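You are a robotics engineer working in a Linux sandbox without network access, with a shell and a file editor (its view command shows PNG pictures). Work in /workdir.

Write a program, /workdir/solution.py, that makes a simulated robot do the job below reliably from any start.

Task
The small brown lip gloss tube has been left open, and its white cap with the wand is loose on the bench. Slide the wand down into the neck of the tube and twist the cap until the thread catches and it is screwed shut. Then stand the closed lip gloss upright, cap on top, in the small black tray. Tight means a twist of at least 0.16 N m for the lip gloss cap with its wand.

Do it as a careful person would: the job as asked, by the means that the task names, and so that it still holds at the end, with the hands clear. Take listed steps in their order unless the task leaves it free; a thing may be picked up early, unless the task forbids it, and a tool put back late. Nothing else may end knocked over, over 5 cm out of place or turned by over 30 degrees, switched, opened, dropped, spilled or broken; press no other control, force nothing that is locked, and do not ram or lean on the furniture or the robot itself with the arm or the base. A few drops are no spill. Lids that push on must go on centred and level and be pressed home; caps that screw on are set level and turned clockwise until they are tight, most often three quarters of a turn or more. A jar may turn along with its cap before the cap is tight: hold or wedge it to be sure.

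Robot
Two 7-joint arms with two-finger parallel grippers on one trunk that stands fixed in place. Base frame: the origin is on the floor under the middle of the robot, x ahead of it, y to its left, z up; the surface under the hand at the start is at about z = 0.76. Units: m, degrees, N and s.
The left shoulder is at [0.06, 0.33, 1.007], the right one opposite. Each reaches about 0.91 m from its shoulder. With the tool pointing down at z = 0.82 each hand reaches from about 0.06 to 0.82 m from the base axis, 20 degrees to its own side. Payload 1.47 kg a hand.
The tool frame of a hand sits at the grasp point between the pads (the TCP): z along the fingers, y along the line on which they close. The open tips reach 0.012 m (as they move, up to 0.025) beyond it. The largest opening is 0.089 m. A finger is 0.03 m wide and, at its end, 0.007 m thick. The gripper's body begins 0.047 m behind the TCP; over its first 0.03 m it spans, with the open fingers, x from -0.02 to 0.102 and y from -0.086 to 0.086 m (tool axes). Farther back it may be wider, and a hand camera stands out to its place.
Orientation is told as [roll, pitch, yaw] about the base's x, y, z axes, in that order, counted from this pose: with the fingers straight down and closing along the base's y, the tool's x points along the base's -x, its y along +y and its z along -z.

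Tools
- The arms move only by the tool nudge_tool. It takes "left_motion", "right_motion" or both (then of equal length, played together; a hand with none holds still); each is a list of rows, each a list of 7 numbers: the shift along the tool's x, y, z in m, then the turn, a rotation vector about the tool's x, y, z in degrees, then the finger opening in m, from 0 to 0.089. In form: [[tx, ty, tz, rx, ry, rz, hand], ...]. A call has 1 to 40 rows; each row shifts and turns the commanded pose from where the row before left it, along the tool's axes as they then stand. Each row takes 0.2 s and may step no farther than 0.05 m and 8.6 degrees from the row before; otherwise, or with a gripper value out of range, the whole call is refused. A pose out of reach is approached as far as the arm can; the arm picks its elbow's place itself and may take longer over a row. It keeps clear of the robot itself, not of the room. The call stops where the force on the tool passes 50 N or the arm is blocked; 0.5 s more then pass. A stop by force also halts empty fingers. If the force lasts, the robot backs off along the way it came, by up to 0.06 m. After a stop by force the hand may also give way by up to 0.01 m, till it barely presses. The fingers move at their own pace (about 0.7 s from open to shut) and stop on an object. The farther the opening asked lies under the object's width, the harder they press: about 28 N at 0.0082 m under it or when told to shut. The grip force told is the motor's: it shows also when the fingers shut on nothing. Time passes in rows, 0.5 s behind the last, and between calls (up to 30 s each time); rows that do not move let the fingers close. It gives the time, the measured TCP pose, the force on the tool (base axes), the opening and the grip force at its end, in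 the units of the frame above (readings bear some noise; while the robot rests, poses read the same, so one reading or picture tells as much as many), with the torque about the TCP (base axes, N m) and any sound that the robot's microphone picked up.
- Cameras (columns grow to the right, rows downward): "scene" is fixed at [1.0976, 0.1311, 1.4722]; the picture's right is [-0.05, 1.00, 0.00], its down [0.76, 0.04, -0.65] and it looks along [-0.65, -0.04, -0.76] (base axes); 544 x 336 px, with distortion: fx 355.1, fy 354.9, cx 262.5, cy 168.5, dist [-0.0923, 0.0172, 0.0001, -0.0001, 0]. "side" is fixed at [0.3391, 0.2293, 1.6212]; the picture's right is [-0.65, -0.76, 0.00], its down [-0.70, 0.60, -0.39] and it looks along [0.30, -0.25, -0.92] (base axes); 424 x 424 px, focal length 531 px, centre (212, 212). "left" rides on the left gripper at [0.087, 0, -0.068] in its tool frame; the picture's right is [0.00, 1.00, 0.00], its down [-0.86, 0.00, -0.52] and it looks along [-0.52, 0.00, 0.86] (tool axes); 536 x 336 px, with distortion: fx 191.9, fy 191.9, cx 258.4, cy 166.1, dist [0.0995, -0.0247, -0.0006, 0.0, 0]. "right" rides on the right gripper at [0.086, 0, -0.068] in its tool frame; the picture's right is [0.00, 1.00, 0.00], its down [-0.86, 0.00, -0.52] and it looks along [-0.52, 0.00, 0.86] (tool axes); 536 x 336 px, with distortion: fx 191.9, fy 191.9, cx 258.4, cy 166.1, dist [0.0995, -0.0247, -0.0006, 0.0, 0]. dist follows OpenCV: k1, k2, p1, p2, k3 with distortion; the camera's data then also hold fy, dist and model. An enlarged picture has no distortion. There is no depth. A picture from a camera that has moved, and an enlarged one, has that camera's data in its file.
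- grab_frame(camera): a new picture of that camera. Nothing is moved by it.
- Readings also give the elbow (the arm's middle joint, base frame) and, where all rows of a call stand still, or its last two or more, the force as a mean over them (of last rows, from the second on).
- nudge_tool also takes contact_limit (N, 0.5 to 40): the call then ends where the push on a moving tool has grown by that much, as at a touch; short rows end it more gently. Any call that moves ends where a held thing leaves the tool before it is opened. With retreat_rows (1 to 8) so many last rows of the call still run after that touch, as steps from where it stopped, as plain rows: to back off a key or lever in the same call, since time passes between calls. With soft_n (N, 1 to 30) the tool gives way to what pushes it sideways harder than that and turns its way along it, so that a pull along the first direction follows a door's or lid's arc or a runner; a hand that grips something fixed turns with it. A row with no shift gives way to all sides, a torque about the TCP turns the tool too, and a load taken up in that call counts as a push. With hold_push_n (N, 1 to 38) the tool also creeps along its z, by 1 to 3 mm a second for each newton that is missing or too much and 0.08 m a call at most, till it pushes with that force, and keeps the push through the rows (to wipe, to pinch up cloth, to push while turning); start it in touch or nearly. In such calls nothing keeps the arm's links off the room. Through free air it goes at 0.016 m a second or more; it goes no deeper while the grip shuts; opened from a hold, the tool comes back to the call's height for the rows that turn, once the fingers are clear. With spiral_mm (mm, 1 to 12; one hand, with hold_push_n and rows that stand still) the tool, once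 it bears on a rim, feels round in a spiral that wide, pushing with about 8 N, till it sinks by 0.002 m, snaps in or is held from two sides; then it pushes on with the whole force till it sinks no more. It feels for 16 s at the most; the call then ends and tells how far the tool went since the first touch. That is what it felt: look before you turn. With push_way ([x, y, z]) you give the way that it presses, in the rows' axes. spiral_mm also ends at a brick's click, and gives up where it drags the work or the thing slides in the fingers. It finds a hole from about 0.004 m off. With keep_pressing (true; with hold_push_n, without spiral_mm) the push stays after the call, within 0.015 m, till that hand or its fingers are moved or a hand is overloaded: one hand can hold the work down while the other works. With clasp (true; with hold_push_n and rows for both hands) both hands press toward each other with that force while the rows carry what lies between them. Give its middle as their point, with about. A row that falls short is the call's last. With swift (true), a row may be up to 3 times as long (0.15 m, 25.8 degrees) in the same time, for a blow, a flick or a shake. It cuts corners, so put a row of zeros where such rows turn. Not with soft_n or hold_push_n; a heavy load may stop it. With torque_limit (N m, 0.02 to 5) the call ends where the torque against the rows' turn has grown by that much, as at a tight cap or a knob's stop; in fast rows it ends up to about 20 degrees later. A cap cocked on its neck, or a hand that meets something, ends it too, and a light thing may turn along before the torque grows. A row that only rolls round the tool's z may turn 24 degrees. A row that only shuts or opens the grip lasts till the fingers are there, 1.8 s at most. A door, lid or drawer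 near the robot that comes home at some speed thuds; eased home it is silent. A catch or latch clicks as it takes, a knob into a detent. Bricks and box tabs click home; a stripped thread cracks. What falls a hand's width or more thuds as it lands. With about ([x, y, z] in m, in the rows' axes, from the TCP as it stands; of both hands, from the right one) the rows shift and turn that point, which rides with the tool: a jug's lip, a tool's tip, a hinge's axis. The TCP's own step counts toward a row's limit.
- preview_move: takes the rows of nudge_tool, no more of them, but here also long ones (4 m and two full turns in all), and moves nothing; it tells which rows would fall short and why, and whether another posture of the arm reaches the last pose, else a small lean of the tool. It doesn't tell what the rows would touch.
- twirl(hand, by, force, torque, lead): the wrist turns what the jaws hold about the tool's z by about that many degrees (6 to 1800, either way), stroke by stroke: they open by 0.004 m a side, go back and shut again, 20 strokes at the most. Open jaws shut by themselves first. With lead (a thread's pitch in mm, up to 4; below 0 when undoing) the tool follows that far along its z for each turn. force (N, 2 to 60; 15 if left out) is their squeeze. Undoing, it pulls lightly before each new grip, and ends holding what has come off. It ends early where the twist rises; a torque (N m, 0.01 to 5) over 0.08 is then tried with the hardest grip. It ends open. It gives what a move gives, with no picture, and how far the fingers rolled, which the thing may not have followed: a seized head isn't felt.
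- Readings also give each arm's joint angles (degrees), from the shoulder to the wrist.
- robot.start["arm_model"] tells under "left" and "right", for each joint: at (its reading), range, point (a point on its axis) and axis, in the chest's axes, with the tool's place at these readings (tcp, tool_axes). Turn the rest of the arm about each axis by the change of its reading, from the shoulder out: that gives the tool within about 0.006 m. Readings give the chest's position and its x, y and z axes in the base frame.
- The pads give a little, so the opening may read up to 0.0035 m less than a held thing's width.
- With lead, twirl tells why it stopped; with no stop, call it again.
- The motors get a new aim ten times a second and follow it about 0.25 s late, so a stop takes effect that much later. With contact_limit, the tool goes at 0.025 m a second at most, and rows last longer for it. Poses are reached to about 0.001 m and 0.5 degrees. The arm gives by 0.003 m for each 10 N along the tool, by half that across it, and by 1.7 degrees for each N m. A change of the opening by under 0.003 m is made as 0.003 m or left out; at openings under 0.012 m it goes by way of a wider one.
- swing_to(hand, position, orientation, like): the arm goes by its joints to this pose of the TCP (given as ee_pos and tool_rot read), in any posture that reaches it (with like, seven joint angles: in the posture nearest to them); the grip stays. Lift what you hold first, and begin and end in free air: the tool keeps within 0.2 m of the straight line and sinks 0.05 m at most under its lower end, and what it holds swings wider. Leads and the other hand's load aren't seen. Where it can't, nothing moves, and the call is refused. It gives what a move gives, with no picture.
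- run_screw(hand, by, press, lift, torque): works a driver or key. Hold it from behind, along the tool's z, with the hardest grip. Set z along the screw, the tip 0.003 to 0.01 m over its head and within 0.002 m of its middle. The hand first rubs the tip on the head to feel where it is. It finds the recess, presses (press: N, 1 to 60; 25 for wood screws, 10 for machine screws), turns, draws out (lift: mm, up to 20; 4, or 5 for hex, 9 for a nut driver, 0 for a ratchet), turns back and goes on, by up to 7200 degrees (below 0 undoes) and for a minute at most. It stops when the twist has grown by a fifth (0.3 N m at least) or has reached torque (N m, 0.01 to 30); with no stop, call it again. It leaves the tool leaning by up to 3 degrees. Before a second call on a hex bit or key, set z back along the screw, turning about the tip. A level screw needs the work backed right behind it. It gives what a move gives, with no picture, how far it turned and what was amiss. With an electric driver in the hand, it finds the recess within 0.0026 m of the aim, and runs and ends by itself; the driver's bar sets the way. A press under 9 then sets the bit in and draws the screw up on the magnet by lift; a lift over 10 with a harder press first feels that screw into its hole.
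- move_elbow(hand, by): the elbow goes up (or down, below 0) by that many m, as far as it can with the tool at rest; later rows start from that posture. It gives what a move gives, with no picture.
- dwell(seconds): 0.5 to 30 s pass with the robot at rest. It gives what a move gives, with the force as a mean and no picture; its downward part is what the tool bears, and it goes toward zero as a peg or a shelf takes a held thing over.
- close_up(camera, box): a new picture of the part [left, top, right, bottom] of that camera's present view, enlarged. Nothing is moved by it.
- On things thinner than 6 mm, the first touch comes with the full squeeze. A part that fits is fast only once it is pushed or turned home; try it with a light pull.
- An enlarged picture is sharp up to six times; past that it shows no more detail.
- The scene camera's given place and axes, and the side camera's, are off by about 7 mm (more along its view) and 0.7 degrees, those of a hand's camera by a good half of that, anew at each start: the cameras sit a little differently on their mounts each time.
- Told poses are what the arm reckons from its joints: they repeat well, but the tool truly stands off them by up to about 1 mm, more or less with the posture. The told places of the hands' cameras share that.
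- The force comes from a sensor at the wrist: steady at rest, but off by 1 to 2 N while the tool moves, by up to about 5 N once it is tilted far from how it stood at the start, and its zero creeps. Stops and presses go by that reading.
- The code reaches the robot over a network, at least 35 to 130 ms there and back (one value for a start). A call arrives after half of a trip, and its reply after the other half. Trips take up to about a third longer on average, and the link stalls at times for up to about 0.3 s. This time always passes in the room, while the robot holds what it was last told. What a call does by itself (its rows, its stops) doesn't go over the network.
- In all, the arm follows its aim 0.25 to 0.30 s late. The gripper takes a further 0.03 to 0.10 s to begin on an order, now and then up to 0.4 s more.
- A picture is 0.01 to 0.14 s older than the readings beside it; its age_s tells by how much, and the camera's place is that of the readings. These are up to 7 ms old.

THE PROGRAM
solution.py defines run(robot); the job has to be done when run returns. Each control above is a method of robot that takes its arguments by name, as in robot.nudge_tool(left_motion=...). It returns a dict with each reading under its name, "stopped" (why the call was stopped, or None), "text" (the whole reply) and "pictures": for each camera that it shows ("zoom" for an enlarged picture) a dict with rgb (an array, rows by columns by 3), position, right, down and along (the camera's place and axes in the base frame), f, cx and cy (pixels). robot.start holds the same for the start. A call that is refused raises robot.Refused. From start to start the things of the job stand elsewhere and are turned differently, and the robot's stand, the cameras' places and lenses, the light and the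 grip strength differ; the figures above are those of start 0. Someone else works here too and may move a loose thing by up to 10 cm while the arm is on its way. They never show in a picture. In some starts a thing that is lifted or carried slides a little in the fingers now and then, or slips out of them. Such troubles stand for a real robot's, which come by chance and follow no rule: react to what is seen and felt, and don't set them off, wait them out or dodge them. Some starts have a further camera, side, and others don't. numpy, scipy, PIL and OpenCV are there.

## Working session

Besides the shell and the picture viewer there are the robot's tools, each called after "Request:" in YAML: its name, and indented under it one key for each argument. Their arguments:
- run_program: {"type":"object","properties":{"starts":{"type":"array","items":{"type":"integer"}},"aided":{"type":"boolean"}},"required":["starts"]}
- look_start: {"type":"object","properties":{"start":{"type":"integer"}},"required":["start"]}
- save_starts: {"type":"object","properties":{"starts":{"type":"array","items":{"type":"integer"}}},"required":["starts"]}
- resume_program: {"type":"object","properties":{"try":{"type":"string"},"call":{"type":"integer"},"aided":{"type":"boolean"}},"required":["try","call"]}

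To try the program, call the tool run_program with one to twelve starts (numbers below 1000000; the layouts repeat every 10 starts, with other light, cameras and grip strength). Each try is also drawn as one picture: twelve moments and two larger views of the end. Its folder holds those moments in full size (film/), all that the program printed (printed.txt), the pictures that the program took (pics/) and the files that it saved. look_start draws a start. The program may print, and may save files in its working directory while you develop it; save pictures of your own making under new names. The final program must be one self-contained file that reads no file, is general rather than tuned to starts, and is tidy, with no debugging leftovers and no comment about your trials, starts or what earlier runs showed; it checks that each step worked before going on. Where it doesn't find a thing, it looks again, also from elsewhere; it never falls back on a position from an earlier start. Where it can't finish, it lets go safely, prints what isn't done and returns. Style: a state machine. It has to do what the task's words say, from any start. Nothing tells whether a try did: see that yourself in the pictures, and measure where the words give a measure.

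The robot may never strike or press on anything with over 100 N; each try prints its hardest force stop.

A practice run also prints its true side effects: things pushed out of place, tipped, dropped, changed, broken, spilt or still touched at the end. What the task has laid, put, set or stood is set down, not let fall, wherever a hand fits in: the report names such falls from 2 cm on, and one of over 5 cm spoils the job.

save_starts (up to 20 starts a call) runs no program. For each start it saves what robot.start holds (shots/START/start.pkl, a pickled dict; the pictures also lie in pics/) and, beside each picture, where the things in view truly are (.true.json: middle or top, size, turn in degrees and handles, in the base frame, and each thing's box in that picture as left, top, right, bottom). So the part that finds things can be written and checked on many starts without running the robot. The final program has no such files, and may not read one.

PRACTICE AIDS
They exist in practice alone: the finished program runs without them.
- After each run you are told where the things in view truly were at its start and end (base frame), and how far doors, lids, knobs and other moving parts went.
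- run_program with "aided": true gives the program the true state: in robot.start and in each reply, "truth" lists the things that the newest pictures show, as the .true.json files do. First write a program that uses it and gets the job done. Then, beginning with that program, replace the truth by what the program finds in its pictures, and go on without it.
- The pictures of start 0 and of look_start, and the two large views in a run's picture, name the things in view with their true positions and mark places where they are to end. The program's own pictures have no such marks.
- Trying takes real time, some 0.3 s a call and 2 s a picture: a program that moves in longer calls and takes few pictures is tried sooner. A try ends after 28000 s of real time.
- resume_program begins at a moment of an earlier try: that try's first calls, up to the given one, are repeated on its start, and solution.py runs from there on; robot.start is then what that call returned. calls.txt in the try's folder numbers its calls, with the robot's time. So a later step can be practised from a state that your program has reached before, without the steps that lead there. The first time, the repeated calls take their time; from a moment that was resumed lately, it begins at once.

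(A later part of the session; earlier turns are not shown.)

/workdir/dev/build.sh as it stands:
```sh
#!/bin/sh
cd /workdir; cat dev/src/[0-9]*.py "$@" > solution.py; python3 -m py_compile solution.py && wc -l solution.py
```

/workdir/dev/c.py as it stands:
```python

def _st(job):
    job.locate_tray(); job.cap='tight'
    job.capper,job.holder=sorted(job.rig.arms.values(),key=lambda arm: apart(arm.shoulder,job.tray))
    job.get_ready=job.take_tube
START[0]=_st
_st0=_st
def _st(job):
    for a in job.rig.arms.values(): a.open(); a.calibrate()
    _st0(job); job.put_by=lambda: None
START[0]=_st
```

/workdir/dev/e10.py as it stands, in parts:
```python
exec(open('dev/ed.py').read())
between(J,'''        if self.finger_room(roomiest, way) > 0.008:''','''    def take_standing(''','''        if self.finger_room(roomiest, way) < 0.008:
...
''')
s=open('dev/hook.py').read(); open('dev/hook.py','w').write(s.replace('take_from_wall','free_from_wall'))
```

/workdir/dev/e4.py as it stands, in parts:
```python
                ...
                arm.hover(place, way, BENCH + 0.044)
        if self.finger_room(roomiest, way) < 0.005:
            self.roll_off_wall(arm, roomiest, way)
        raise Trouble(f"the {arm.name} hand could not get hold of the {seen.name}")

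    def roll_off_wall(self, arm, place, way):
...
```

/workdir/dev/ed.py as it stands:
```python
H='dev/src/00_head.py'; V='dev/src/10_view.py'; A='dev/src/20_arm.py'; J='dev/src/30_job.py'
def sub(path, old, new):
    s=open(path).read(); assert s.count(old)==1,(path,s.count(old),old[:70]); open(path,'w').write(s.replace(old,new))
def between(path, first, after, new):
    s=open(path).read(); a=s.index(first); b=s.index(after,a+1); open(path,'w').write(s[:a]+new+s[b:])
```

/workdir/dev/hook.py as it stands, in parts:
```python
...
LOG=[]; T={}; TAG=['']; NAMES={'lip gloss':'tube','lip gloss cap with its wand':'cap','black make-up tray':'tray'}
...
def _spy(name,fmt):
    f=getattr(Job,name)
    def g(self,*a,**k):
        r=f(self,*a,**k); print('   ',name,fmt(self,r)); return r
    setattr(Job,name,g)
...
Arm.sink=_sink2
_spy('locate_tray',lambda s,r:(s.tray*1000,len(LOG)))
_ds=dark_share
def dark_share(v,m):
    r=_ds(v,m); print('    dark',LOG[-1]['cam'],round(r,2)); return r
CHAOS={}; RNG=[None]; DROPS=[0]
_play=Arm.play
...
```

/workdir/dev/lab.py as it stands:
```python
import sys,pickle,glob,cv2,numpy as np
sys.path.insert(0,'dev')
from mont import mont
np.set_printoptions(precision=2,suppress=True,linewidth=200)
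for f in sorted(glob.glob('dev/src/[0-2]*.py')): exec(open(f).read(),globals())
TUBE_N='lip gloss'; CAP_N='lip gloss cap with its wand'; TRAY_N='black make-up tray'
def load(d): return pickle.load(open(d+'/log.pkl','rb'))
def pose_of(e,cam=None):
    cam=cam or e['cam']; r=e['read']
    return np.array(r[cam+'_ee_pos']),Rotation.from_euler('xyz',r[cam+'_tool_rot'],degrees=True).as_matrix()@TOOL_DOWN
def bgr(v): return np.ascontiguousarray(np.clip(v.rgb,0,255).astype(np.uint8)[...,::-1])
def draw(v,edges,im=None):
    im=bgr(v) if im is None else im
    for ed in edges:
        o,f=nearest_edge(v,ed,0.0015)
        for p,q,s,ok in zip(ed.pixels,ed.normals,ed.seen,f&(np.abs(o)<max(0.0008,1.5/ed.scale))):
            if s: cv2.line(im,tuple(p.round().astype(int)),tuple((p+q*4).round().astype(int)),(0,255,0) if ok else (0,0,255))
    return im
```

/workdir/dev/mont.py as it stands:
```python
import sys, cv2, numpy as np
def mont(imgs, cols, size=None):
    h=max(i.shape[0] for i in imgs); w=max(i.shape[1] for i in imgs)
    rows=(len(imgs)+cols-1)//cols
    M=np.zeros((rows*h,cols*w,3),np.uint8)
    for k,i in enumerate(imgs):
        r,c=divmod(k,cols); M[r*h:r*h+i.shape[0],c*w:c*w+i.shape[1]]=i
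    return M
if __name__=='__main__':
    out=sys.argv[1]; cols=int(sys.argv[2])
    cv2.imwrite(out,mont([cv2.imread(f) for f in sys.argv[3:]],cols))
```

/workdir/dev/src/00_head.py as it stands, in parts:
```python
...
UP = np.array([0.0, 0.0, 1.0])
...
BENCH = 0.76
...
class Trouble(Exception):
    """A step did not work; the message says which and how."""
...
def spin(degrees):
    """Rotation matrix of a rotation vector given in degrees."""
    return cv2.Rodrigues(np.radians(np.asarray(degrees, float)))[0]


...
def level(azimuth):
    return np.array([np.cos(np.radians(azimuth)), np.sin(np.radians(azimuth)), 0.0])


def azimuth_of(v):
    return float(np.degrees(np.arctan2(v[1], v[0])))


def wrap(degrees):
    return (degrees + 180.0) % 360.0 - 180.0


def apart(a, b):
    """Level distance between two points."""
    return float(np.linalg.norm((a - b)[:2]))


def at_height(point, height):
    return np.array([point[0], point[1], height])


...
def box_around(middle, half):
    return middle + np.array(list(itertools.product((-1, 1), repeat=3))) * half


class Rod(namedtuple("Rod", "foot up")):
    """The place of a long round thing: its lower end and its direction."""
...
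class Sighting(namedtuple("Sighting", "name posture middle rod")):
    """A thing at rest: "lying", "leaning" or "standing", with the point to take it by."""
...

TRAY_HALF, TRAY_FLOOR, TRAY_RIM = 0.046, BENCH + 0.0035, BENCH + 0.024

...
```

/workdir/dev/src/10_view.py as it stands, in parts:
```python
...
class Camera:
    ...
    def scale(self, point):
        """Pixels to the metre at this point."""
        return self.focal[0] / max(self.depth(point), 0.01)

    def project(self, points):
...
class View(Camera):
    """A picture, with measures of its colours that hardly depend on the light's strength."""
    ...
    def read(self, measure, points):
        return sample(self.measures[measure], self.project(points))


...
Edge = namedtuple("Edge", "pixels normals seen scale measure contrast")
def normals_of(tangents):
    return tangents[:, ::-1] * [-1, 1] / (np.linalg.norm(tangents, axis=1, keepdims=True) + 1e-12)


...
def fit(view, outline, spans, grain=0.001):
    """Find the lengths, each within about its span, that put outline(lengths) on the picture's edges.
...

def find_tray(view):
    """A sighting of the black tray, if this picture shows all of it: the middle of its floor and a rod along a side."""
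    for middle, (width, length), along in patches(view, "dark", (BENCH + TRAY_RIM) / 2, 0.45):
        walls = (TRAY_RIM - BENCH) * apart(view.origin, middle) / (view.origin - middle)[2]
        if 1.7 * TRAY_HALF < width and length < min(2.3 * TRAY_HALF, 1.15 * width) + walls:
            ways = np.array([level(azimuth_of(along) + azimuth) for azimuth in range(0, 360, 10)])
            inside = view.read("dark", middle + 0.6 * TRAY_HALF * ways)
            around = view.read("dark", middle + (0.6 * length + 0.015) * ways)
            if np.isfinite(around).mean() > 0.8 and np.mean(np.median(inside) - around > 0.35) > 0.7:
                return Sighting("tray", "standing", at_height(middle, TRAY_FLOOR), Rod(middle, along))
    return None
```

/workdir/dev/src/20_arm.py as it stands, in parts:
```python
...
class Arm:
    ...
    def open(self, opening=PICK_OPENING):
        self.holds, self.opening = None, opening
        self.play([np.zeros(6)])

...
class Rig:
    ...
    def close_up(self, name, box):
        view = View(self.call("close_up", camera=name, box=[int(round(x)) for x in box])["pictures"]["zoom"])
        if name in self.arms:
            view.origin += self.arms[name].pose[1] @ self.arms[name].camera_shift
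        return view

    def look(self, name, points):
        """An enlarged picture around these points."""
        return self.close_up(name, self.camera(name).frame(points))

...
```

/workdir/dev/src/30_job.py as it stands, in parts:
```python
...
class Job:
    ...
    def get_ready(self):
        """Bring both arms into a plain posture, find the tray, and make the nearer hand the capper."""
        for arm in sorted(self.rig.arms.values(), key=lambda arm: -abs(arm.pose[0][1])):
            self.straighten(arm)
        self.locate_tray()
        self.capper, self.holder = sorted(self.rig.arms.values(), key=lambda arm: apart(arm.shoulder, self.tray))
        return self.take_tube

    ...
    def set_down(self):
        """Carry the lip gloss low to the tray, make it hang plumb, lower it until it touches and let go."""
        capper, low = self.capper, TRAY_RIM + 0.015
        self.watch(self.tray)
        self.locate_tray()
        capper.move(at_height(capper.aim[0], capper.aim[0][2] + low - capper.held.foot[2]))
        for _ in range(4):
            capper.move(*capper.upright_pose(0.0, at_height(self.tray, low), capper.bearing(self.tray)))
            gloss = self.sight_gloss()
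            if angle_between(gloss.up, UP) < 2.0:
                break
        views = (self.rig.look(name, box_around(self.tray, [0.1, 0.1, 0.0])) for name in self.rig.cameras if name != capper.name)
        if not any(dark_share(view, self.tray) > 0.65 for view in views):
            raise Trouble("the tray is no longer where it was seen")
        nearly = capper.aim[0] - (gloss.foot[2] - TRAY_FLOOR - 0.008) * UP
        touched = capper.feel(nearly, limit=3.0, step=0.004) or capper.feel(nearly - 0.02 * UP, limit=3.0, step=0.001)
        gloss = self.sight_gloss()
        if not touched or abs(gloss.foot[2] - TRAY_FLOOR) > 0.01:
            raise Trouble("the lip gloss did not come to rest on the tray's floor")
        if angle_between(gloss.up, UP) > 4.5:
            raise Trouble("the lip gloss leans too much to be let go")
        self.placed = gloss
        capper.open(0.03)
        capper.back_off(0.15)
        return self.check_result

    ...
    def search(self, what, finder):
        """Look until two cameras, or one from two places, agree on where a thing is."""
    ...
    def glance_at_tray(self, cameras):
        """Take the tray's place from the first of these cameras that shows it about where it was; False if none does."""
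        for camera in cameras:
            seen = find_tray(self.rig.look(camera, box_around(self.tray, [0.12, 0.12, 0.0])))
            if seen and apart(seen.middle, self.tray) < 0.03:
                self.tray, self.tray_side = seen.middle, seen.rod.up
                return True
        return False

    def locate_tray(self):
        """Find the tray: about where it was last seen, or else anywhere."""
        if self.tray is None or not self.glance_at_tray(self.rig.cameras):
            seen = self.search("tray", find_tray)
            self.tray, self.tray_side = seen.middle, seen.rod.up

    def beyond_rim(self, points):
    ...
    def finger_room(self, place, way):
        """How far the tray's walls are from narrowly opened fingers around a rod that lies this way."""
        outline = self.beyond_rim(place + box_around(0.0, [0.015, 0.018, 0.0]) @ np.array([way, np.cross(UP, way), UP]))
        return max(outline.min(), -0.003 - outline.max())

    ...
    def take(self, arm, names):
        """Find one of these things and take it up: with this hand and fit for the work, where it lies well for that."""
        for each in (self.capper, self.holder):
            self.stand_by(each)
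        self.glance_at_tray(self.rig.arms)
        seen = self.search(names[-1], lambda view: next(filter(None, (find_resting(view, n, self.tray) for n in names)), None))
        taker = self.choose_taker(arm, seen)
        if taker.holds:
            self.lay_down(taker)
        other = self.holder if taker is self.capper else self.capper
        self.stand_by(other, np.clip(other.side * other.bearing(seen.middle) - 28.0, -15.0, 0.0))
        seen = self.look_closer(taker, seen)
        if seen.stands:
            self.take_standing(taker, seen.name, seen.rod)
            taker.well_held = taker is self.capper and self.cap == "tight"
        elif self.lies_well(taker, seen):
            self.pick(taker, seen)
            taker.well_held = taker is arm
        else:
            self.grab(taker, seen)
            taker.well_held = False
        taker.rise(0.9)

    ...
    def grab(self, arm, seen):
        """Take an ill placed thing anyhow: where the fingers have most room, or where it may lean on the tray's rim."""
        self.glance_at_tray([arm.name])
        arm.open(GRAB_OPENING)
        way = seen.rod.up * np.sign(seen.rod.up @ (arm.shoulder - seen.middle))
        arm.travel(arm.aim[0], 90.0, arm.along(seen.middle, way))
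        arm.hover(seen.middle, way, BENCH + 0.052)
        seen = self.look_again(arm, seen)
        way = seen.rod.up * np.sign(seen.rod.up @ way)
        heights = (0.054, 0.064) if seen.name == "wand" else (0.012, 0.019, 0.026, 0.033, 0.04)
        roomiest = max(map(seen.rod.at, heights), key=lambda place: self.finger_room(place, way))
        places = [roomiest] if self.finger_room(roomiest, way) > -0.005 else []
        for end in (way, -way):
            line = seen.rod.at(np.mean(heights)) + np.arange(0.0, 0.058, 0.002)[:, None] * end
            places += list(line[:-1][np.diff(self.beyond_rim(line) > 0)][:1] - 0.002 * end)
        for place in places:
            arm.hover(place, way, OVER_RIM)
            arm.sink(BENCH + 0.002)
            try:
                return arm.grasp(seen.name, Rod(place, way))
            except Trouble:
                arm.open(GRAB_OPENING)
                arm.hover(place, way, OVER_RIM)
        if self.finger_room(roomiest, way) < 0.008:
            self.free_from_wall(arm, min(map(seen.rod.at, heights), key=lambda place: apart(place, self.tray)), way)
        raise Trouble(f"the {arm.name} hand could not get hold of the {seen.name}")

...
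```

View /workdir/dev/m.png

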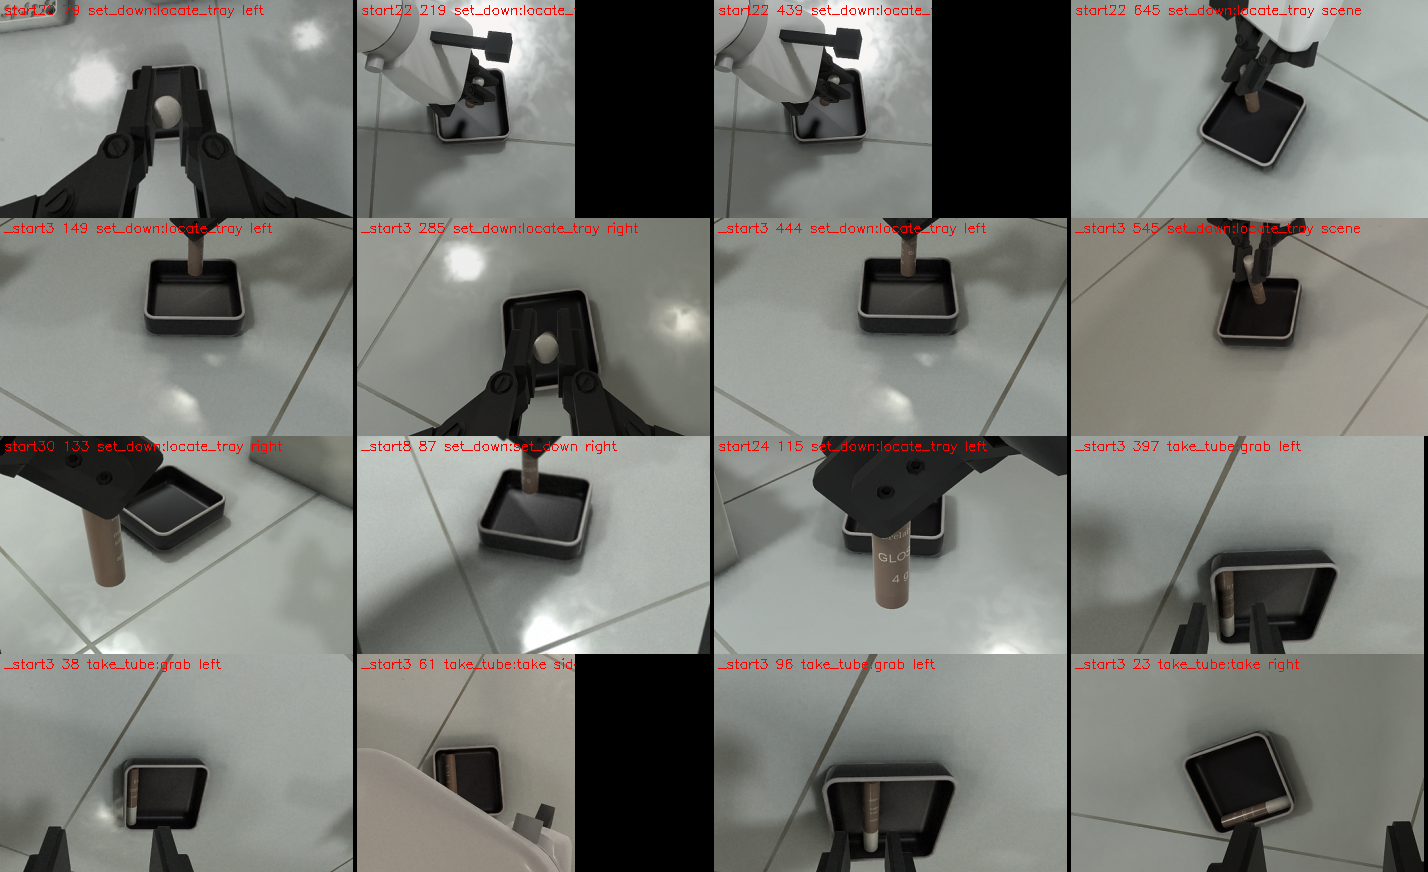

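```bash
cd /workdir && cat > dev/trayfit.py <<'EOF'
exec(open('dev/lab.py').read())
import collections,time
INNER=float(sys.argv[1]); ZR=float(sys.argv[2]); CON=float(sys.argv[3]); GR=float(sys.argv[4]); MEAS=sys.argv[5]
def tray_edges(view, tray):
    edges = []
    for outward in (level(azimuth_of(tray.up) + turn) for turn in range(0, 360, 90)):
        middle = at_height(tray.foot, ZR) + INNER * outward
        pixels = view.project(middle + np.linspace(-0.03, 0.03, 10)[:, None] * np.cross(UP, outward))
        edges.append(Edge(pixels, normals_of(np.gradient(pixels, axis=0)), np.ones(10, bool), view.scale(middle), MEAS, CON))
    return edges
def fit_tray(view, guess):
    def placed(lengths):
        return Rod(guess.foot + lengths * [1, 1, 0], spin(np.degrees(lengths[2] / 0.03) * UP) @ guess.up)
    lengths, shares = fit(view, lambda lengths: tray_edges(view, placed(lengths)), [0.03, 0.03, 0.006], grain=GR)
    return placed(lengths), shares
S=pickle.load(open('dev/trayset.pkl','rb'))[::2]
g=np.random.default_rng(0); R=collections.defaultdict(list); F=[]; t0=time.time(); miss=[]
for d,i,cam,tag,pic,o,t,yaw,inview in S:
    v=View(pic); v.origin=o; k='hand' if cam in('left','right') else cam
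    guess=Rod(t+np.r_[g.uniform(-.015,.015,2),0],level(yaw+g.uniform(-5,5)))
    r,s=fit_tray(v,guess); e=apart(r.foot,t)*1000; ye=abs(wrap(azimuth_of(r.up)-yaw))
    if s.mean()>0.6: R[k].append((e,ye,s.mean()))
    elif inview: R[k+' miss'].append((e,ye,s.mean())); miss.append(f'{d}:{i}')
    guess=Rod(t+g.uniform(0.05,0.1)*level(g.uniform(0,360)),level(yaw+g.uniform(-30,30)))
    r,s=fit_tray(v,guess)
    if apart(r.foot,t)>0.022: F.append(s.mean())
for k in sorted(R): a=np.array(R[k]); print(k,len(a),np.percentile(a,[10,50,90,100],axis=0).T.round(2).tolist())
print('false',np.sort(F)[-6:],(time.time()-t0)/len(S)); print(' '.join(miss[::max(1,len(miss)//12)]))
EOF
for a in "0.043 0.784 0.1 0.002 dark" "0.042 0.784 0.1 0.002 dark" "0.043 0.784 0.2 0.002 shade" "0.042 0.784 0.2 0.002 shade"; do (python3 dev/trayfit.py $a > "/tmp/tf_$a.txt" &) ; done; sleep 100; for f in /tmp/tf_*; do echo "$f"; cat "$f"; done
```

```text
/tmp/tf_0.042 0.784 0.1 0.002 dark.txt
hand 55 [[1.57, 3.25, 7.0, 17.16], [0.05, 0.29, 0.96, 1.62], [0.66, 0.85, 1.0, 1.0]]
hand miss 119 [[1.27, 3.16, 9.29, 27.13], [0.07, 0.57, 2.09, 11.16], [0.32, 0.5, 0.52, 0.6]]
scene 26 [[6.96, 10.25, 11.43, 11.69], [0.07, 0.32, 0.73, 0.86], [0.88, 1.0, 1.0, 1.0]]
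scene miss 2 [[16.65, 17.13, 17.61, 17.72], [0.79, 1.55, 2.3, 2.49], [0.36, 0.42, 0.48, 0.5]]
side 6 [[3.23, 4.74, 6.59, 7.31], [0.28, 0.34, 0.47, 0.47], [0.76, 0.9, 1.0, 1.0]]
side miss 19 [[5.96, 6.88, 23.28, 31.57], [0.06, 0.43, 1.03, 2.07], [0.28, 0.5, 0.53, 0.6]]
false [0.45 0.45 0.5  0.5  0.5  0.68] 0.12574669554993345
025_start20:79 027_start22:550 027_start3:219 028_start30:141 032_start24:115 032_start5:101 034_start3:77 035_start3:57 036_start3:40 038_start3:75 038_start3:183 039_start3:104 041_start3:62
/tmp/tf_0.042 0.784 0.2 0.002 shade.txt
hand 109 [[1.18, 2.61, 5.75, 17.07], [0.07, 0.29, 0.95, 1.8], [0.68, 0.95, 1.0, 1.0]]
hand miss 67 [[1.37, 5.55, 10.32, 25.02], [0.11, 0.57, 2.11, 3.93], [0.35, 0.5, 0.56, 0.6]]
scene 26 [[7.01, 10.27, 11.51, 11.75], [0.13, 0.3, 0.81, 0.9], [0.86, 1.0, 1.0, 1.0]]
scene miss 2 [[15.72, 16.36, 16.99, 17.15], [0.52, 0.56, 0.61, 0.62], [0.5, 0.5, 0.5, 0.5]]
side 9 [[2.91, 4.96, 6.52, 6.61], [0.19, 0.27, 0.41, 0.59], [0.7, 0.85, 1.0, 1.0]]
side miss 17 [[5.97, 6.73, 21.11, 23.01], [0.04, 0.42, 1.0, 1.24], [0.32, 0.5, 0.54, 0.57]]
false [0.5  0.55 0.6  0.62 0.65 0.65] 0.1241832706954453
025_start20:79 027_start3:84 027_start3:445 032_start3:262 034_start3:41 034_start3:99 035_start3:55 035_start3:111 036_start3:119 038_start3:51 039_start3:48 039_start3:106 041_start3:100
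/tmp/tf_0.043 0.784 0.1 0.002 dark.txt
hand 158 [[1.11, 2.89, 9.18, 10.83], [0.04, 0.33, 0.73, 1.49], [0.72, 0.92, 1.0, 1.0]]
hand miss 19 [[3.15, 6.52, 17.2, 26.25], [0.11, 0.64, 6.88, 14.87], [0.19, 0.45, 0.52, 0.52]]
scene 28 [[6.79, 10.34, 11.57, 16.39], [0.09, 0.31, 0.98, 1.32], [0.82, 1.0, 1.0, 1.0]]
side 15 [[3.81, 5.65, 6.33, 6.62], [0.05, 0.17, 0.31, 0.53], [0.64, 0.75, 0.99, 1.0]]
side miss 11 [[5.85, 8.99, 19.83, 21.14], [0.04, 0.4, 0.46, 0.76], [0.4, 0.5, 0.57, 0.6]]
false [0.45 0.45 0.47 0.47 0.53 0.57] 0.12422206637623547
025_start20:79 027_start22:219 027_start22:646 027_start3:77 027_start3:152 027_start3:287 027_start3:380 032_start24:61 032_start24:115 034_start3:39 034_start3:77 034_start3:103 035_start3:57 035_start3:111 037_start3:39
/tmp/tf_0.043 0.784 0.2 0.002 shade.txt
hand 161 [[1.2, 2.91, 8.45, 10.38], [0.04, 0.27, 0.76, 1.21], [0.75, 0.92, 1.0, 1.0]]
hand miss 16 [[3.99, 7.29, 18.84, 24.11], [0.14, 0.6, 3.43, 6.74], [0.02, 0.46, 0.55, 0.58]]
scene 12 [[6.77, 8.42, 15.91, 16.47], [0.17, 0.66, 0.9, 1.03], [0.88, 0.99, 1.0, 1.0]]
scene miss 15 [[7.63, 10.2, 11.38, 12.33], [0.06, 0.25, 1.5, 1.84], [0.48, 0.5, 0.58, 0.6]]
side 18 [[4.17, 5.73, 10.65, 14.83], [0.06, 0.26, 0.52, 0.54], [0.62, 0.72, 0.98, 1.0]]
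side miss 8 [[5.52, 12.63, 20.44, 21.31], [0.07, 0.32, 1.01, 1.01], [0.39, 0.43, 0.57, 0.6]]
false [0.43 0.47 0.5  0.57 0.6  0.62] 0.12422617293976165
025_start20:79 027_start22:438 027_start3:77 027_start3:152 027_start3:373 027_start3:447 028_start3:52 032_start24:103 034_start3:43 034_start3:112 035_start3:61 037_start3:39 038_start3:157
```

```bash
cd /workdir && sed -i "s/S=pickle.load(open('dev\/trayset.pkl','rb'))\[::2\]/S=pickle.load(open('dev\/trayset.pkl','rb')); S=S[::2] if len(sys.argv)<7 else [x for x in S if x[3]==sys.argv[6]]/" dev/trayfit.py && rm /tmp/tf_*; for a in "0.0433 0.784 0.1 0.002 dark" "0.043 0.7835 0.1 0.002 dark" "0.043 0.784 0.07 0.002 dark" "0.043 0.784 0.1 0.0015 dark" "0.043 0.784 0.1 0.002 dark set_down"; do (python3 dev/trayfit.py $a > "/tmp/tf_$a.txt" &) ; done; sleep 75; for f in /tmp/tf_*; do echo "$f"; cat "$f" | head -n -1; done
```

```text
/tmp/tf_0.043 0.7835 0.1 0.002 dark.txt
/tmp/tf_0.043 0.784 0.07 0.002 dark.txt
hand 158 [[1.11, 2.89, 9.06, 10.83], [0.05, 0.33, 0.72, 1.49], [0.72, 0.92, 1.0, 1.0]]
hand miss 19 [[4.01, 7.13, 27.16, 31.74], [0.12, 0.79, 10.24, 14.53], [0.25, 0.48, 0.52, 0.55]]
scene 28 [[6.79, 10.34, 11.5, 16.39], [0.09, 0.31, 0.89, 1.32], [0.82, 1.0, 1.0, 1.0]]
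side 17 [[4.12, 5.66, 10.0, 15.14], [0.05, 0.26, 0.44, 0.53], [0.62, 0.72, 1.0, 1.0]]
side miss 9 [[5.98, 10.02, 19.64, 19.73], [0.06, 0.23, 0.4, 0.42], [0.43, 0.45, 0.57, 0.57]]
false [0.47 0.53 0.53 0.55 0.55 0.57] 0.15637555384373927
/tmp/tf_0.043 0.784 0.1 0.0015 dark.txt
/tmp/tf_0.043 0.784 0.1 0.002 dark set_down.txt
hand 15 [[2.15, 4.21, 5.6, 6.03], [0.02, 0.23, 0.79, 0.88], [0.76, 0.92, 0.95, 0.95]]
false [0.12 0.12 0.15 0.15 0.25 0.25] 0.35653460820515953
/tmp/tf_0.0433 0.784 0.1 0.002 dark.txt
```

```bash
sleep 20; for f in /tmp/tf_0.043\ 0.7835* /tmp/tf_*0.0015* /tmp/tf_0.0433*; do echo "$f"; cat "$f" | head -n -1; done
```

```text
/tmp/tf_0.043 0.7835 0.1 0.002 dark.txt
hand 153 [[1.19, 2.98, 9.45, 10.78], [0.05, 0.32, 0.68, 1.44], [0.72, 0.92, 1.0, 1.0]]
hand miss 24 [[3.75, 6.56, 10.9, 24.6], [0.13, 0.66, 3.56, 6.45], [0.21, 0.5, 0.56, 0.6]]
scene 28 [[6.69, 10.03, 11.35, 16.48], [0.05, 0.28, 0.88, 1.05], [0.82, 1.0, 1.0, 1.0]]
side 15 [[3.88, 5.69, 6.36, 6.8], [0.04, 0.18, 0.31, 0.55], [0.64, 0.75, 0.99, 1.0]]
side miss 11 [[5.92, 8.9, 19.95, 21.18], [0.04, 0.41, 0.46, 0.79], [0.4, 0.5, 0.57, 0.6]]
false [0.45 0.45 0.45 0.47 0.5  0.57] 0.15869554372934194
/tmp/tf_0.043 0.784 0.1 0.0015 dark.txt
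hand 158 [[1.15, 2.91, 9.08, 10.58], [0.05, 0.33, 0.74, 1.55], [0.72, 0.92, 1.0, 1.0]]
hand miss 19 [[3.06, 6.53, 13.31, 26.66], [0.08, 0.56, 2.27, 13.91], [0.18, 0.48, 0.53, 0.57]]
scene 28 [[6.72, 10.49, 11.76, 16.38], [0.09, 0.33, 0.78, 1.06], [0.82, 1.0, 1.0, 1.0]]
side 15 [[3.82, 5.65, 6.33, 6.62], [0.05, 0.18, 0.31, 0.54], [0.64, 0.75, 0.99, 1.0]]
side miss 11 [[5.8, 8.99, 21.33, 21.67], [0.04, 0.39, 0.45, 0.66], [0.4, 0.5, 0.57, 0.6]]
false [0.47 0.48 0.5  0.53 0.57 0.62] 0.1936638632973472
/tmp/tf_0.0433 0.784 0.1 0.002 dark.txt
hand 163 [[1.17, 2.98, 9.05, 10.47], [0.05, 0.27, 0.7, 1.37], [0.72, 0.92, 1.0, 1.0]]
hand miss 15 [[3.25, 6.91, 22.31, 28.69], [0.17, 0.88, 9.1, 15.04], [0.2, 0.48, 0.5, 0.52]]
scene 16 [[6.86, 9.86, 13.99, 16.44], [0.17, 0.58, 0.89, 1.27], [0.62, 0.99, 1.0, 1.0]]
scene miss 12 [[6.62, 10.06, 11.24, 11.44], [0.07, 0.25, 0.73, 1.81], [0.5, 0.5, 0.6, 0.6]]
side 16 [[4.0, 5.64, 6.39, 8.68], [0.03, 0.19, 0.41, 0.42], [0.62, 0.74, 0.99, 1.0]]
side miss 10 [[5.58, 8.67, 19.66, 20.83], [0.11, 0.22, 0.87, 1.1], [0.42, 0.46, 0.6, 0.6]]
false [0.45 0.47 0.47 0.5  0.53 0.57] 0.16160390350844833
```

```bash
cd /workdir && cp -r dev/src dev/src_v4 && cat > /tmp/e.py <<'EOF'
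exec(open('dev/ed.py').read())
sub(H,"TRAY_HALF, TRAY_FLOOR, TRAY_RIM = 0.046, BENCH + 0.0035, BENCH + 0.024","TRAY_HALF, TRAY_WALL, TRAY_FLOOR, TRAY_RIM = 0.046, 0.003, BENCH + 0.0035, BENCH + 0.024")
between(V,"def dark_share(","def find_tray(",'''def fit_tray(view, guess):
    """Refine the tray's place by the inner edge of its pale rim; None unless most of that edge shows."""

    def placed(lengths):
        return Rod(guess.foot + lengths[:3] * [1, 1, 0], spin(np.degrees(lengths[2] / 0.03) * UP) @ guess.up)

    def outline(lengths):
        tray, edges = placed(lengths), []
        for outward in (spin(turn * UP) @ tray.up for turn in range(0, 360, 90)):
            middle = at_height(tray.foot, TRAY_RIM) + (TRAY_HALF - TRAY_WALL + lengths[3]) * outward
            pixels = view.project(middle + np.linspace(-0.03, 0.03, 10)[:, None] * np.cross(UP, outward))
            edges.append(Edge(pixels, normals_of(np.gradient(pixels, axis=0)), np.ones(10, bool), view.scale(middle), "dark", 0.1))
        return edges

    lengths, shares = fit(view, outline, [0.03, 0.03, 0.006, 0.0005], grain=0.002)
    return placed(lengths) if shares.mean() > 0.6 else None


''')
EOF
python3 /tmp/e.py && cat > dev/trayfit2.py <<'EOF'
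exec(open('dev/lab.py').read())
import collections,time
S=pickle.load(open('dev/trayset.pkl','rb'))[int(sys.argv[1])::4]
g=np.random.default_rng(0); R=collections.defaultdict(list); F=[]; miss=[]
for d,i,cam,tag,pic,o,t,yaw,inview in S:
    v=View(pic); v.origin=o; k='hand' if cam in('left','right') else cam
    r=fit_tray(v,Rod(t+np.r_[g.uniform(-.015,.015,2),0],level(yaw+g.uniform(-5,5))))
    if r: R[k].append((apart(r.foot,t)*1000,abs(wrap(azimuth_of(r.up)-yaw))))
    elif inview: R[k+' miss'].append((0,0)); miss.append(f'{d}:{i}')
    r=fit_tray(v,Rod(t+g.uniform(0.04,0.1)*level(g.uniform(0,360)),level(yaw+g.uniform(-30,30))))
    if r and apart(r.foot,t)>0.018: F.append((d,i,cam,round(apart(r.foot,t)*1000)))
print({k:(len(R[k]),np.percentile(R[k],[50,100],axis=0).T.round(1).tolist()) if 'miss' not in k else len(R[k]) for k in sorted(R)},'false',F)
EOF
for k in 0 1 2 3; do python3 dev/trayfit2.py $k & done; wait
```

```text
{'hand': (85, [[3.1, 17.8], [0.3, 1.3]]), 'hand miss': 1, 'scene': (11, [[10.2, 17.2], [0.3, 0.6]]), 'side': (10, [[6.0, 9.0], [0.3, 0.6]]), 'side miss': 4} false [('032_start6', 92, 'right', 24)]
{'hand': (83, [[3.6, 10.1], [0.3, 1.1]]), 'hand miss': 3, 'scene': (17, [[10.1, 11.6], [0.3, 0.8]]), 'side': (8, [[6.1, 6.5], [0.3, 0.6]]), 'side miss': 1} false [('027_start3', 446, 'scene', 25), ('028_start3', 54, 'left', 28), ('031_start7', 1, 'right', 24), ('034_start3', 100, 'scene', 29)]
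{'hand': (93, [[3.2, 17.6], [0.3, 1.3]]), 'hand miss': 6, 'scene': (7, [[11.3, 11.7], [0.3, 0.8]]), 'side': (5, [[5.6, 5.7], [0.3, 0.5]]), 'side miss': 1} false [('028_start3', 52, 'left', 31), ('032_start6', 87, 'right', 23)]
{'hand': (79, [[3.3, 11.4], [0.3, 0.9]]), 'hand miss': 2, 'scene': (21, [[10.2, 16.4], [0.4, 0.9]]), 'side': (11, [[6.2, 8.6], [0.3, 0.5]]), 'side miss': 9} false [('027_start3', 11, 'scene', 19), ('032_start6', 100, 'left', 25)]
```

```bash
cd /workdir && sed -i 's/return placed(lengths) if shares.mean() > 0.6 else None/return placed(lengths) if shares.mean() > 0.7 and abs(lengths[3]) < 0.002 else None/' dev/src/10_view.py && for k in 0 1 2 3; do python3 dev/trayfit2.py $k & done; wait
```

```text
{'hand': (78, [[2.7, 10.4], [0.3, 1.3]]), 'hand miss': 3, 'scene': (11, [[10.2, 17.2], [0.3, 0.6]]), 'side': (4, [[6.2, 9.0], [0.3, 0.4]]), 'side miss': 10} false []
{'hand': (74, [[3.4, 11.4], [0.3, 0.9]]), 'hand miss': 5, 'scene': (20, [[10.2, 16.4], [0.4, 0.9]]), 'side': (7, [[5.7, 6.4], [0.3, 0.5]]), 'side miss': 13} false [('032_start6', 100, 'left', 25)]
{'hand': (88, [[3.0, 10.2], [0.3, 1.3]]), 'hand miss': 8, 'scene': (7, [[11.3, 11.7], [0.3, 0.8]]), 'side': (3, [[5.6, 5.7], [0.3, 0.5]]), 'side miss': 3} false []
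{'hand': (80, [[3.5, 10.1], [0.3, 1.1]]), 'hand miss': 5, 'scene': (17, [[10.1, 11.6], [0.3, 0.8]]), 'side': (5, [[6.3, 6.5], [0.2, 0.6]]), 'side miss': 4} false []
```

```bash
cd /workdir && cat > /tmp/e.py <<'EOF'
exec(open('dev/ed.py').read())
between(J,"            seen = find_tray(self.rig.look(camera","                return True",'''            view = self.rig.look(camera, box_around(self.tray, [0.1, 0.1, 0.0]))
            seen = fit_tray(view, Rod(self.tray, self.tray_side))
            if seen:
                self.tray, self.tray_side = seen
''')
sub(J,'''            seen = self.search("tray", find_tray)
            self.tray, self.tray_side = seen.middle, seen.rod.up
''','''            self.tray, self.tray_side = self.search("tray", find_tray).rod
''')
between(J,"        views = (self.rig.look(name, box_around(self.tray",'            raise Trouble("the tray is no longer','''        if not self.glance_at_tray(self.rig.cameras) or apart(gloss.foot, self.tray) > 0.022:
''')
sub(J,"        self.glance_at_tray(self.rig.arms)\n","        self.locate_tray()\n")
sub(V,'''                return Sighting("tray", "standing", at_height(middle, TRAY_FLOOR), Rod(middle, along))''','''                return Sighting("tray", "standing", middle, Rod(at_height(middle, TRAY_FLOOR), along))''')
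sub(V,"the middle of its floor and a rod along a side.","with a rod from its floor's middle along a side.")
sub(V,"if this picture shows all of it: with a rod","if this picture shows all of it, with a rod")
sub(J,"-0.003 - outline.max()","-TRAY_WALL - outline.max()")
s=open('dev/hook.py').read()
a=s.index('_ds=dark_share'); b=s.index('CHAOS={}')
s=s[:a]+"_spy('glance_at_tray',lambda s,r:(r,LOG[-1]['cam'],s.tray*1000,(s.tray-T['black make-up tray']['top'])*1000 if T else ''))\n"+s[b:]
s=s.replace("_spy('locate_tray',lambda s,r:(s.tray*1000,len(LOG)))\n","")
s=s.replace("if T else ''))","if 'black make-up tray' in T else ''))")
open('dev/hook.py','w').write(s)
EOF
python3 /tmp/e.py && dev/build.sh dev/hook.py dev/c.py
```

```text
1335 solution.py
```

Request:
resume_program:
  try: "032_start3"
  call: 869
  aided: true

```text
start 3: the program ran to its end; ended at 1104 s after 280 calls; force stops 0; side effects: makeup tray was pushed out of place; lip gloss is still touched; picture: runs/042_start3/film.png
truly, at the start (base frame, m): lip gloss middle [0.49, 0.02, 0.767], turned -90.0 degrees; black make-up tray top [0.597, -0.216, 0.763], turned -71.0 degrees; make-up tray middle [0.597, -0.216, 0.772], turned -71.0 degrees; lip gloss cap with its wand middle [0.509, -0.1, 0.767], turned -90.0 degrees; eye pencil middle [0.819, -0.118, 0.835], turned -89.0 degrees; lipstick cap middle [0.838, 0.006, 0.806], turned 174.0 degrees; lipstick cap middle [0.837, -0.019, 0.816], turned 172.0 degrees; slim lipstick cap middle [0.836, -0.043, 0.828], turned 170.0 degrees; lipstick cap middle [0.862, 0.003, 0.808], turned 169.0 degrees; blusher brush middle [0.864, -0.121, 0.833], turned -89.0 degrees; lipstick cap middle [0.863, -0.023, 0.814], turned 176.0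 degrees; liner brush middle [0.895, -0.134, 0.847], turned -89.0 degrees; blue lip balm cap middle [0.893, -0.001, 0.804], turned 172.0 degrees; mini mascara cap with its wand middle [0.887, -0.026, 0.796], turned 172.0 degrees
truly, at the end (base frame, m): lip gloss middle [0.506, -0.245, 0.881], turned 20.0 degrees; black make-up tray top [0.525, -0.245, 0.763], turned -70.0 degrees; lip gloss cap with its wand middle [0.51, -0.257, 0.881], turned -160.0 degrees; make-up tray middle [0.525, -0.245, 0.772], turned -70.0 degrees; eye pencil middle [0.819, -0.118, 0.835], turned -89.0 degrees; side hook middle [0.824, 0.475, 0.815], turned 108.0 degrees; plastic tube middle [0.915, 0.486, 0.813], turned 106.0 degrees; plastic tube middle [0.894, 0.535, 0.813], turned -75.0 degrees; plastic tube middle [0.906, 0.506, 0.802], turned 107.0 degrees; plastic tube middle [0.897, 0.529, 0.802], turned 106.0 degrees; plastic tube middle [0.904, 0.518, 0.802], turned -76.0 degrees; plastic tube middle [0.895, 0.541, 0.802], turned -75.0 degrees; shelf tray middle [0.929, 0.495, 0.811], turned 16.0 degrees
take_tube: the right hand could not get hold of the lip gloss
take_tube: the right hand could not get hold of the lip gloss
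take_tube: the right hand could not get hold of the lip gloss
take_tube: the right hand could not get hold of the lip gloss
```

```bash
cd /workdir && cut -c1-260 runs/042_start3/trace.txt
```

```text
[873s pic31] take_tube l[3, 0, -3, 107, 0, 58, 0] r[0, 0, 0, 108, 0, 57, 0]
    glance_at_tray (True, 'right', array([ 541.69, -236.02,  763.5 ]), array([-3.31,  1.98,  0.5 ]))
    look_closer ('lip gloss', 'leaning', array([ 506.12, -241.13,  775.8 ]))
    > grab r {'tube': ([0.509, -0.243, 0.771], 90), 'cap': ([0.513, -0.255, 0.771], 90), 'tray': ([0.545, -0.238, 0.763], -71.0)}
    glance_at_tray (True, 'right', array([ 544.17, -240.04,  763.5 ]), array([-0.83, -2.04,  0.5 ]))
    sink 0.762 tips [ 496.9 -212.4  786.3] [109.  91.  -0.]
    > free_from_wall r {'tube': ([0.509, -0.243, 0.771], 90), 'cap': ([0.513, -0.254, 0.771], 90), 'tray': ([0.546, -0.237, 0.763], -71.0)}
    sink 0.76 tips [ 556.4 -237.9  767.1] [110.  90.  -0.]
take_tube: the right hand could not get hold of the lip gloss
[910s pic48] take_stock l[2, 0, -3, 108, 1, 57, -1] r[4, 11, 7, 115, -2, 54, -98]
[917s pic48] take_tube l[3, 0, -3, 107, 0, 58, 0] r[2, 0, -2, 108, 0, 57, 0]
    glance_at_tray (True, 'right', array([ 525.59, -242.04,  763.5 ]), array([-3.41,  1.96,  0.5 ]))
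    look_closer ('lip gloss', 'lying', array([ 500.62, -240.35,  770.3 ]))
    > grab r {'tube': ([0.505, -0.245, 0.771], 90), 'cap': ([0.509, -0.257, 0.771], 90), 'tray': ([0.529, -0.244, 0.763], -70.0)}
    glance_at_tray (True, 'right', array([ 528.13, -246.4 ,  763.5 ]), array([-0.87, -2.4 ,  0.5 ]))
    sink 0.762 tips [ 497.1 -233.1  786.4] [110.  90.   0.]
    sink 0.762 tips [ 491.6 -213.6  786.6] [110.  90.  -0.]
    sink 0.762 tips [ 520.6 -295.   786.4] [110.  90.   0.]
    > free_from_wall r {'tube': ([0.505, -0.245, 0.771], 90), 'cap': ([0.509, -0.257, 0.771], 90), 'tray': ([0.53, -0.243, 0.763], -70.0)}
    sink 0.76 tips [ 550.6 -235.2  766.6] [110.  90.   0.]
take_tube: the right hand could not get hold of the lip gloss
[963s pic65] take_stock l[3, 0, -3, 107, 0, 58, 0] r[7, 10, 4, 117, -1, 54, -98]
[970s pic65] take_tube l[3, 0, -3, 108, 0, 57, 0] r[4, 0, -4, 107, 0, 57, 0]
    glance_at_tray (True, 'right', array([ 524.53, -242.42,  763.5 ]), array([-3.47,  1.58,  0.5 ]))
    look_closer ('lip gloss', 'lying', array([ 498.44, -233.79,  770.3 ]))
    > grab r {'tube': ([0.501, -0.246, 0.771], 90), 'cap': ([0.505, -0.258, 0.771], 90), 'tray': ([0.528, -0.244, 0.763], -70.0)}
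    glance_at_tray (True, 'right', array([ 529.11, -241.73,  763.5 ]), array([1.11, 2.27, 0.5 ]))
    sink 0.762 tips [ 494.4 -230.1  786.5] [110.  90.  -0.]
    sink 0.762 tips [ 486.3 -211.   786.6] [110.  90.  -0.]
    sink 0.762 tips [ 515.7 -291.8  786.7] [110.  90.  -0.]
    > free_from_wall r {'tube': ([0.501, -0.246, 0.771], 90), 'cap': ([0.506, -0.258, 0.771], 90), 'tray': ([0.529, -0.244, 0.763], -70.0)}
    sink 0.76 tips [ 547.1 -235.3  766.8] [110.  90.  -0.]
take_tube: the right hand could not get hold of the lip gloss
[1021s pic82] take_stock l[3, 0, -3, 108, 0, 57, 0] r[11, 9, 1, 118, 0, 53, -98]
[1028s pic82] take_tube l[3, 0, -3, 108, 0, 57, 0] r[8, 0, -8, 108, 0, 57, 0]
    glance_at_tray (True, 'right', array([ 522.61, -243.54,  763.5 ]), array([-3.39,  1.46,  0.5 ]))
    look_closer ('lip gloss', 'leaning', array([ 498.43, -245.19,  775.8 ]))
    > grab r {'tube': ([0.501, -0.246, 0.771], 90), 'cap': ([0.505, -0.258, 0.771], 90), 'tray': ([0.526, -0.245, 0.763], -70.0)}
    glance_at_tray (True, 'right', array([ 525.23, -247.62,  763.5 ]), array([-0.77, -2.62,  0.5 ]))
    sink 0.762 tips [ 494.6 -233.3  786.3] [110.  90.  -0.]
    sink 0.762 tips [ 487.9 -215.5  786.3] [110.  90.  -0.]
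    sink 0.762 tips [ 517.3 -296.4  786.5] [110.  90.   0.]
    > free_from_wall r {'tube': ([0.501, -0.246, 0.771], 90), 'cap': ([0.506, -0.258, 0.771], 90), 'tray': ([0.527, -0.245, 0.763], -70.0)}
    sink 0.76 tips [ 546.8 -237.4  766.6] [110.  90.   0.]
take_tube: the right hand could not get hold of the lip gloss
[1074s pic99] take_stock l[3, 0, -3, 108, 0, 57, 0] r[10, 9, 0, 118, 0, 53, -100]
[1081s pic99] take_tube l[3, 0, -3, 108, 0, 57, 0] r[8, 0, -8, 108, 0, 57, 0]
    glance_at_tray (True, 'right', array([ 520.69, -244.12,  763.5 ]), array([-4.31,  0.88,  0.5 ]))
    look_closer ('lip gloss', 'lying', array([ 503.26, -239.64,  770.3 ]))
    > grab r {'tube': ([0.507, -0.244, 0.771], 90), 'cap': ([0.512, -0.256, 0.771], 90), 'tray': ([0.525, -0.245, 0.763], -70.0)}
    glance_at_tray (True, 'right', array([ 523.44, -248.23,  763.5 ]), array([-1.56, -3.23,  0.5 ]))
    sink 0.762 tips [ 503.9 -238.3  766.6] [109.  90.  -0.]
```

```bash
cd /workdir && cat > /tmp/e.py <<'EOF'
exec(open('dev/ed.py').read())
sub(J,'''        places = [roomiest] if self.finger_room(roomiest, way) > -0.005 else []
''','''        if self.finger_room(roomiest, way) < 0.005:
            roomiest = max(roomiest + np.cross([UP, -UP], 0.004 * way), key=lambda place: self.finger_room(place, way))
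        places = [roomiest] if self.finger_room(roomiest, way) > -0.003 else []
''')
EOF
python3 /tmp/e.py && dev/build.sh dev/hook.py dev/c.py
```

```text
1337 solution.py
```

Request:
resume_program:
  try: "032_start3"
  call: 869
  aided: true

```text
start 3: the program ran to its end; ended at 997 s after 169 calls; force stops 0; side effects: makeup tray was pushed out of place; lip gloss is still touched; lip gloss/cap is still touched; picture: runs/043_start3/film.png
truly, at the start (base frame, m): lip gloss middle [0.49, 0.02, 0.767], turned -90.0 degrees; black make-up tray top [0.597, -0.216, 0.763], turned -71.0 degrees; make-up tray middle [0.597, -0.216, 0.772], turned -71.0 degrees; lip gloss cap with its wand middle [0.509, -0.1, 0.767], turned -90.0 degrees; eye pencil middle [0.819, -0.118, 0.835], turned -89.0 degrees; lipstick cap middle [0.838, 0.006, 0.806], turned 174.0 degrees; lipstick cap middle [0.837, -0.019, 0.816], turned 172.0 degrees; slim lipstick cap middle [0.836, -0.043, 0.828], turned 170.0 degrees; lipstick cap middle [0.862, 0.003, 0.808], turned 169.0 degrees; blusher brush middle [0.864, -0.121, 0.833], turned -89.0 degrees; lipstick cap middle [0.863, -0.023, 0.814], turned 176.0 degrees; liner brush middle [0.895, -0.134, 0.847], turned -89.0 degrees; blue lip balm cap middle [0.893, -0.001, 0.804], turned 172.0 degrees; mini mascara cap with its wand middle [0.887, -0.026, 0.796], turned 172.0 degrees
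truly, at the end (base frame, m): lip gloss middle [0.511, -0.243, 0.882], turned 20.0 degrees; black make-up tray top [0.528, -0.244, 0.763], turned -72.0 degrees; lip gloss cap with its wand middle [0.515, -0.255, 0.882], turned -161.0 degrees; make-up tray middle [0.528, -0.244, 0.772], turned -72.0 degrees; eye pencil middle [0.819, -0.118, 0.835], turned -89.0 degrees; side hook middle [0.824, 0.475, 0.815], turned 108.0 degrees; plastic tube middle [0.915, 0.486, 0.813], turned 106.0 degrees; plastic tube middle [0.894, 0.535, 0.813], turned -75.0 degrees; plastic tube middle [0.906, 0.506, 0.802], turned 107.0 degrees; plastic tube middle [0.897, 0.529, 0.802], turned 106.0 degrees; plastic tube middle [0.904, 0.518, 0.802], turned -76.0 degrees; plastic tube middle [0.895, 0.541, 0.802], turned -75.0 degrees; shelf tray middle [0.929, 0.495, 0.811], turned 16.0 degrees
take_tube: the right hand could not get hold of the lip gloss
take_tube: the right hand could not get hold of the lip gloss
```

```bash
cd /workdir && cut -c1-200 runs/043_start3/trace.txt | grep -v glance
```

```text
[873s pic31] take_tube l[3, 0, -3, 107, 0, 58, 0] r[0, 0, 0, 108, 0, 57, 0]
    look_closer ('lip gloss', 'leaning', array([ 506.31, -241.3 ,  775.8 ]))
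    > grab r {'tube': ([0.509, -0.243, 0.771], 90), 'cap': ([0.513, -0.255, 0.771], 90), 'tray': ([0.545, -0.238, 0.763], -71.0)}
    sink 0.762 tips [ 496.4 -211.2  786.5] [110.  90.   0.]
    > free_from_wall r {'tube': ([0.509, -0.243, 0.771], 90), 'cap': ([0.513, -0.255, 0.771], 90), 'tray': ([0.545, -0.238, 0.763], -71.0)}
    sink 0.76 tips [ 556.3 -236.9  767.1] [109.  90.  -0.]
take_tube: the right hand could not get hold of the lip gloss
[911s pic48] take_stock l[2, 0, -3, 108, 1, 57, -1] r[4, 11, 7, 116, -1, 54, -98]
[918s pic48] take_tube l[3, 0, -2, 107, 0, 58, 0] r[3, 0, -3, 108, 0, 57, 0]
    look_closer ('lip gloss', 'leaning', array([ 507.96, -241.26,  775.8 ]))
    > grab r {'tube': ([0.51, -0.242, 0.771], 90), 'cap': ([0.515, -0.254, 0.771], 90), 'tray': ([0.53, -0.243, 0.763], -71.0)}
    sink 0.762 tips [ 514.7 -256.3  778.6] [110.  90.  -0.]
    sink 0.762 tips [ 498.  -211.3  786.6] [110.  90.  -0.]
    sink 0.762 tips [ 526.3 -292.3  786.4] [110.  90.   0.]
    > free_from_wall r {'tube': ([0.511, -0.242, 0.771], 90), 'cap': ([0.515, -0.254, 0.771], 90), 'tray': ([0.531, -0.243, 0.763], -71.0)}
    sink 0.76 tips [ 556.6 -233.9  766.6] [109.  90.  -0.]
take_tube: the right hand could not get hold of the lip gloss
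[966s pic65] take_stock l[3, 0, -2, 107, 0, 58, 0] r[6, 11, 5, 115, -1, 54, -98]
[974s pic65] take_tube l[3, 0, -2, 108, 0, 57, 0] r[4, 0, -4, 108, 0, 57, 0]
    look_closer ('lip gloss', 'lying', array([ 509.76, -237.14,  770.3 ]))
    > grab r {'tube': ([0.514, -0.241, 0.771], 90), 'cap': ([0.518, -0.253, 0.771], 90), 'tray': ([0.528, -0.244, 0.763], -72.0)}
    sink 0.762 tips [ 516.7 -256.   766.8] [109.  90.   0.]
```

```bash
cd /workdir && awk '$2>925 && $2<950' runs/043_start3/calls.txt | tr '\n' ';'
```

```text
970 928.4 s nudge_tool;971 928.5 s close_up;972 928.8 s close_up;973 929.9 s nudge_tool;974 930.8 s nudge_tool;975 932.4 s nudge_tool;976 932.5 s close_up;977 933.6 s nudge_tool;978 936.5 s nudge_tool;979 937.4 s nudge_tool;980 938.6 s nudge_tool;981 939.6 s nudge_tool;982 940.6 s nudge_tool;983 941.7 s nudge_tool;984 943.9 s nudge_tool;985 944.8 s nudge_tool;986 946.0 s nudge_tool;987 947.0 s nudge_tool;988 947.8 s nudge_tool;989 949.4 s nudge_tool;
```

```bash
cd /workdir && cp solution.py /tmp/sol_keep.py && cat > solution.py <<'EOF'
import cv2, numpy as np
def run(robot):
    print(robot.start['text'][:1500])
    for c,box in (('right',[170,120,350,233]),):
        p=robot.close_up(camera=c,box=box)['pictures']['zoom']; cv2.imwrite('z.png',np.array(p['rgb'],np.uint8)[...,::-1])
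EOF
```

```text
(no output)
```

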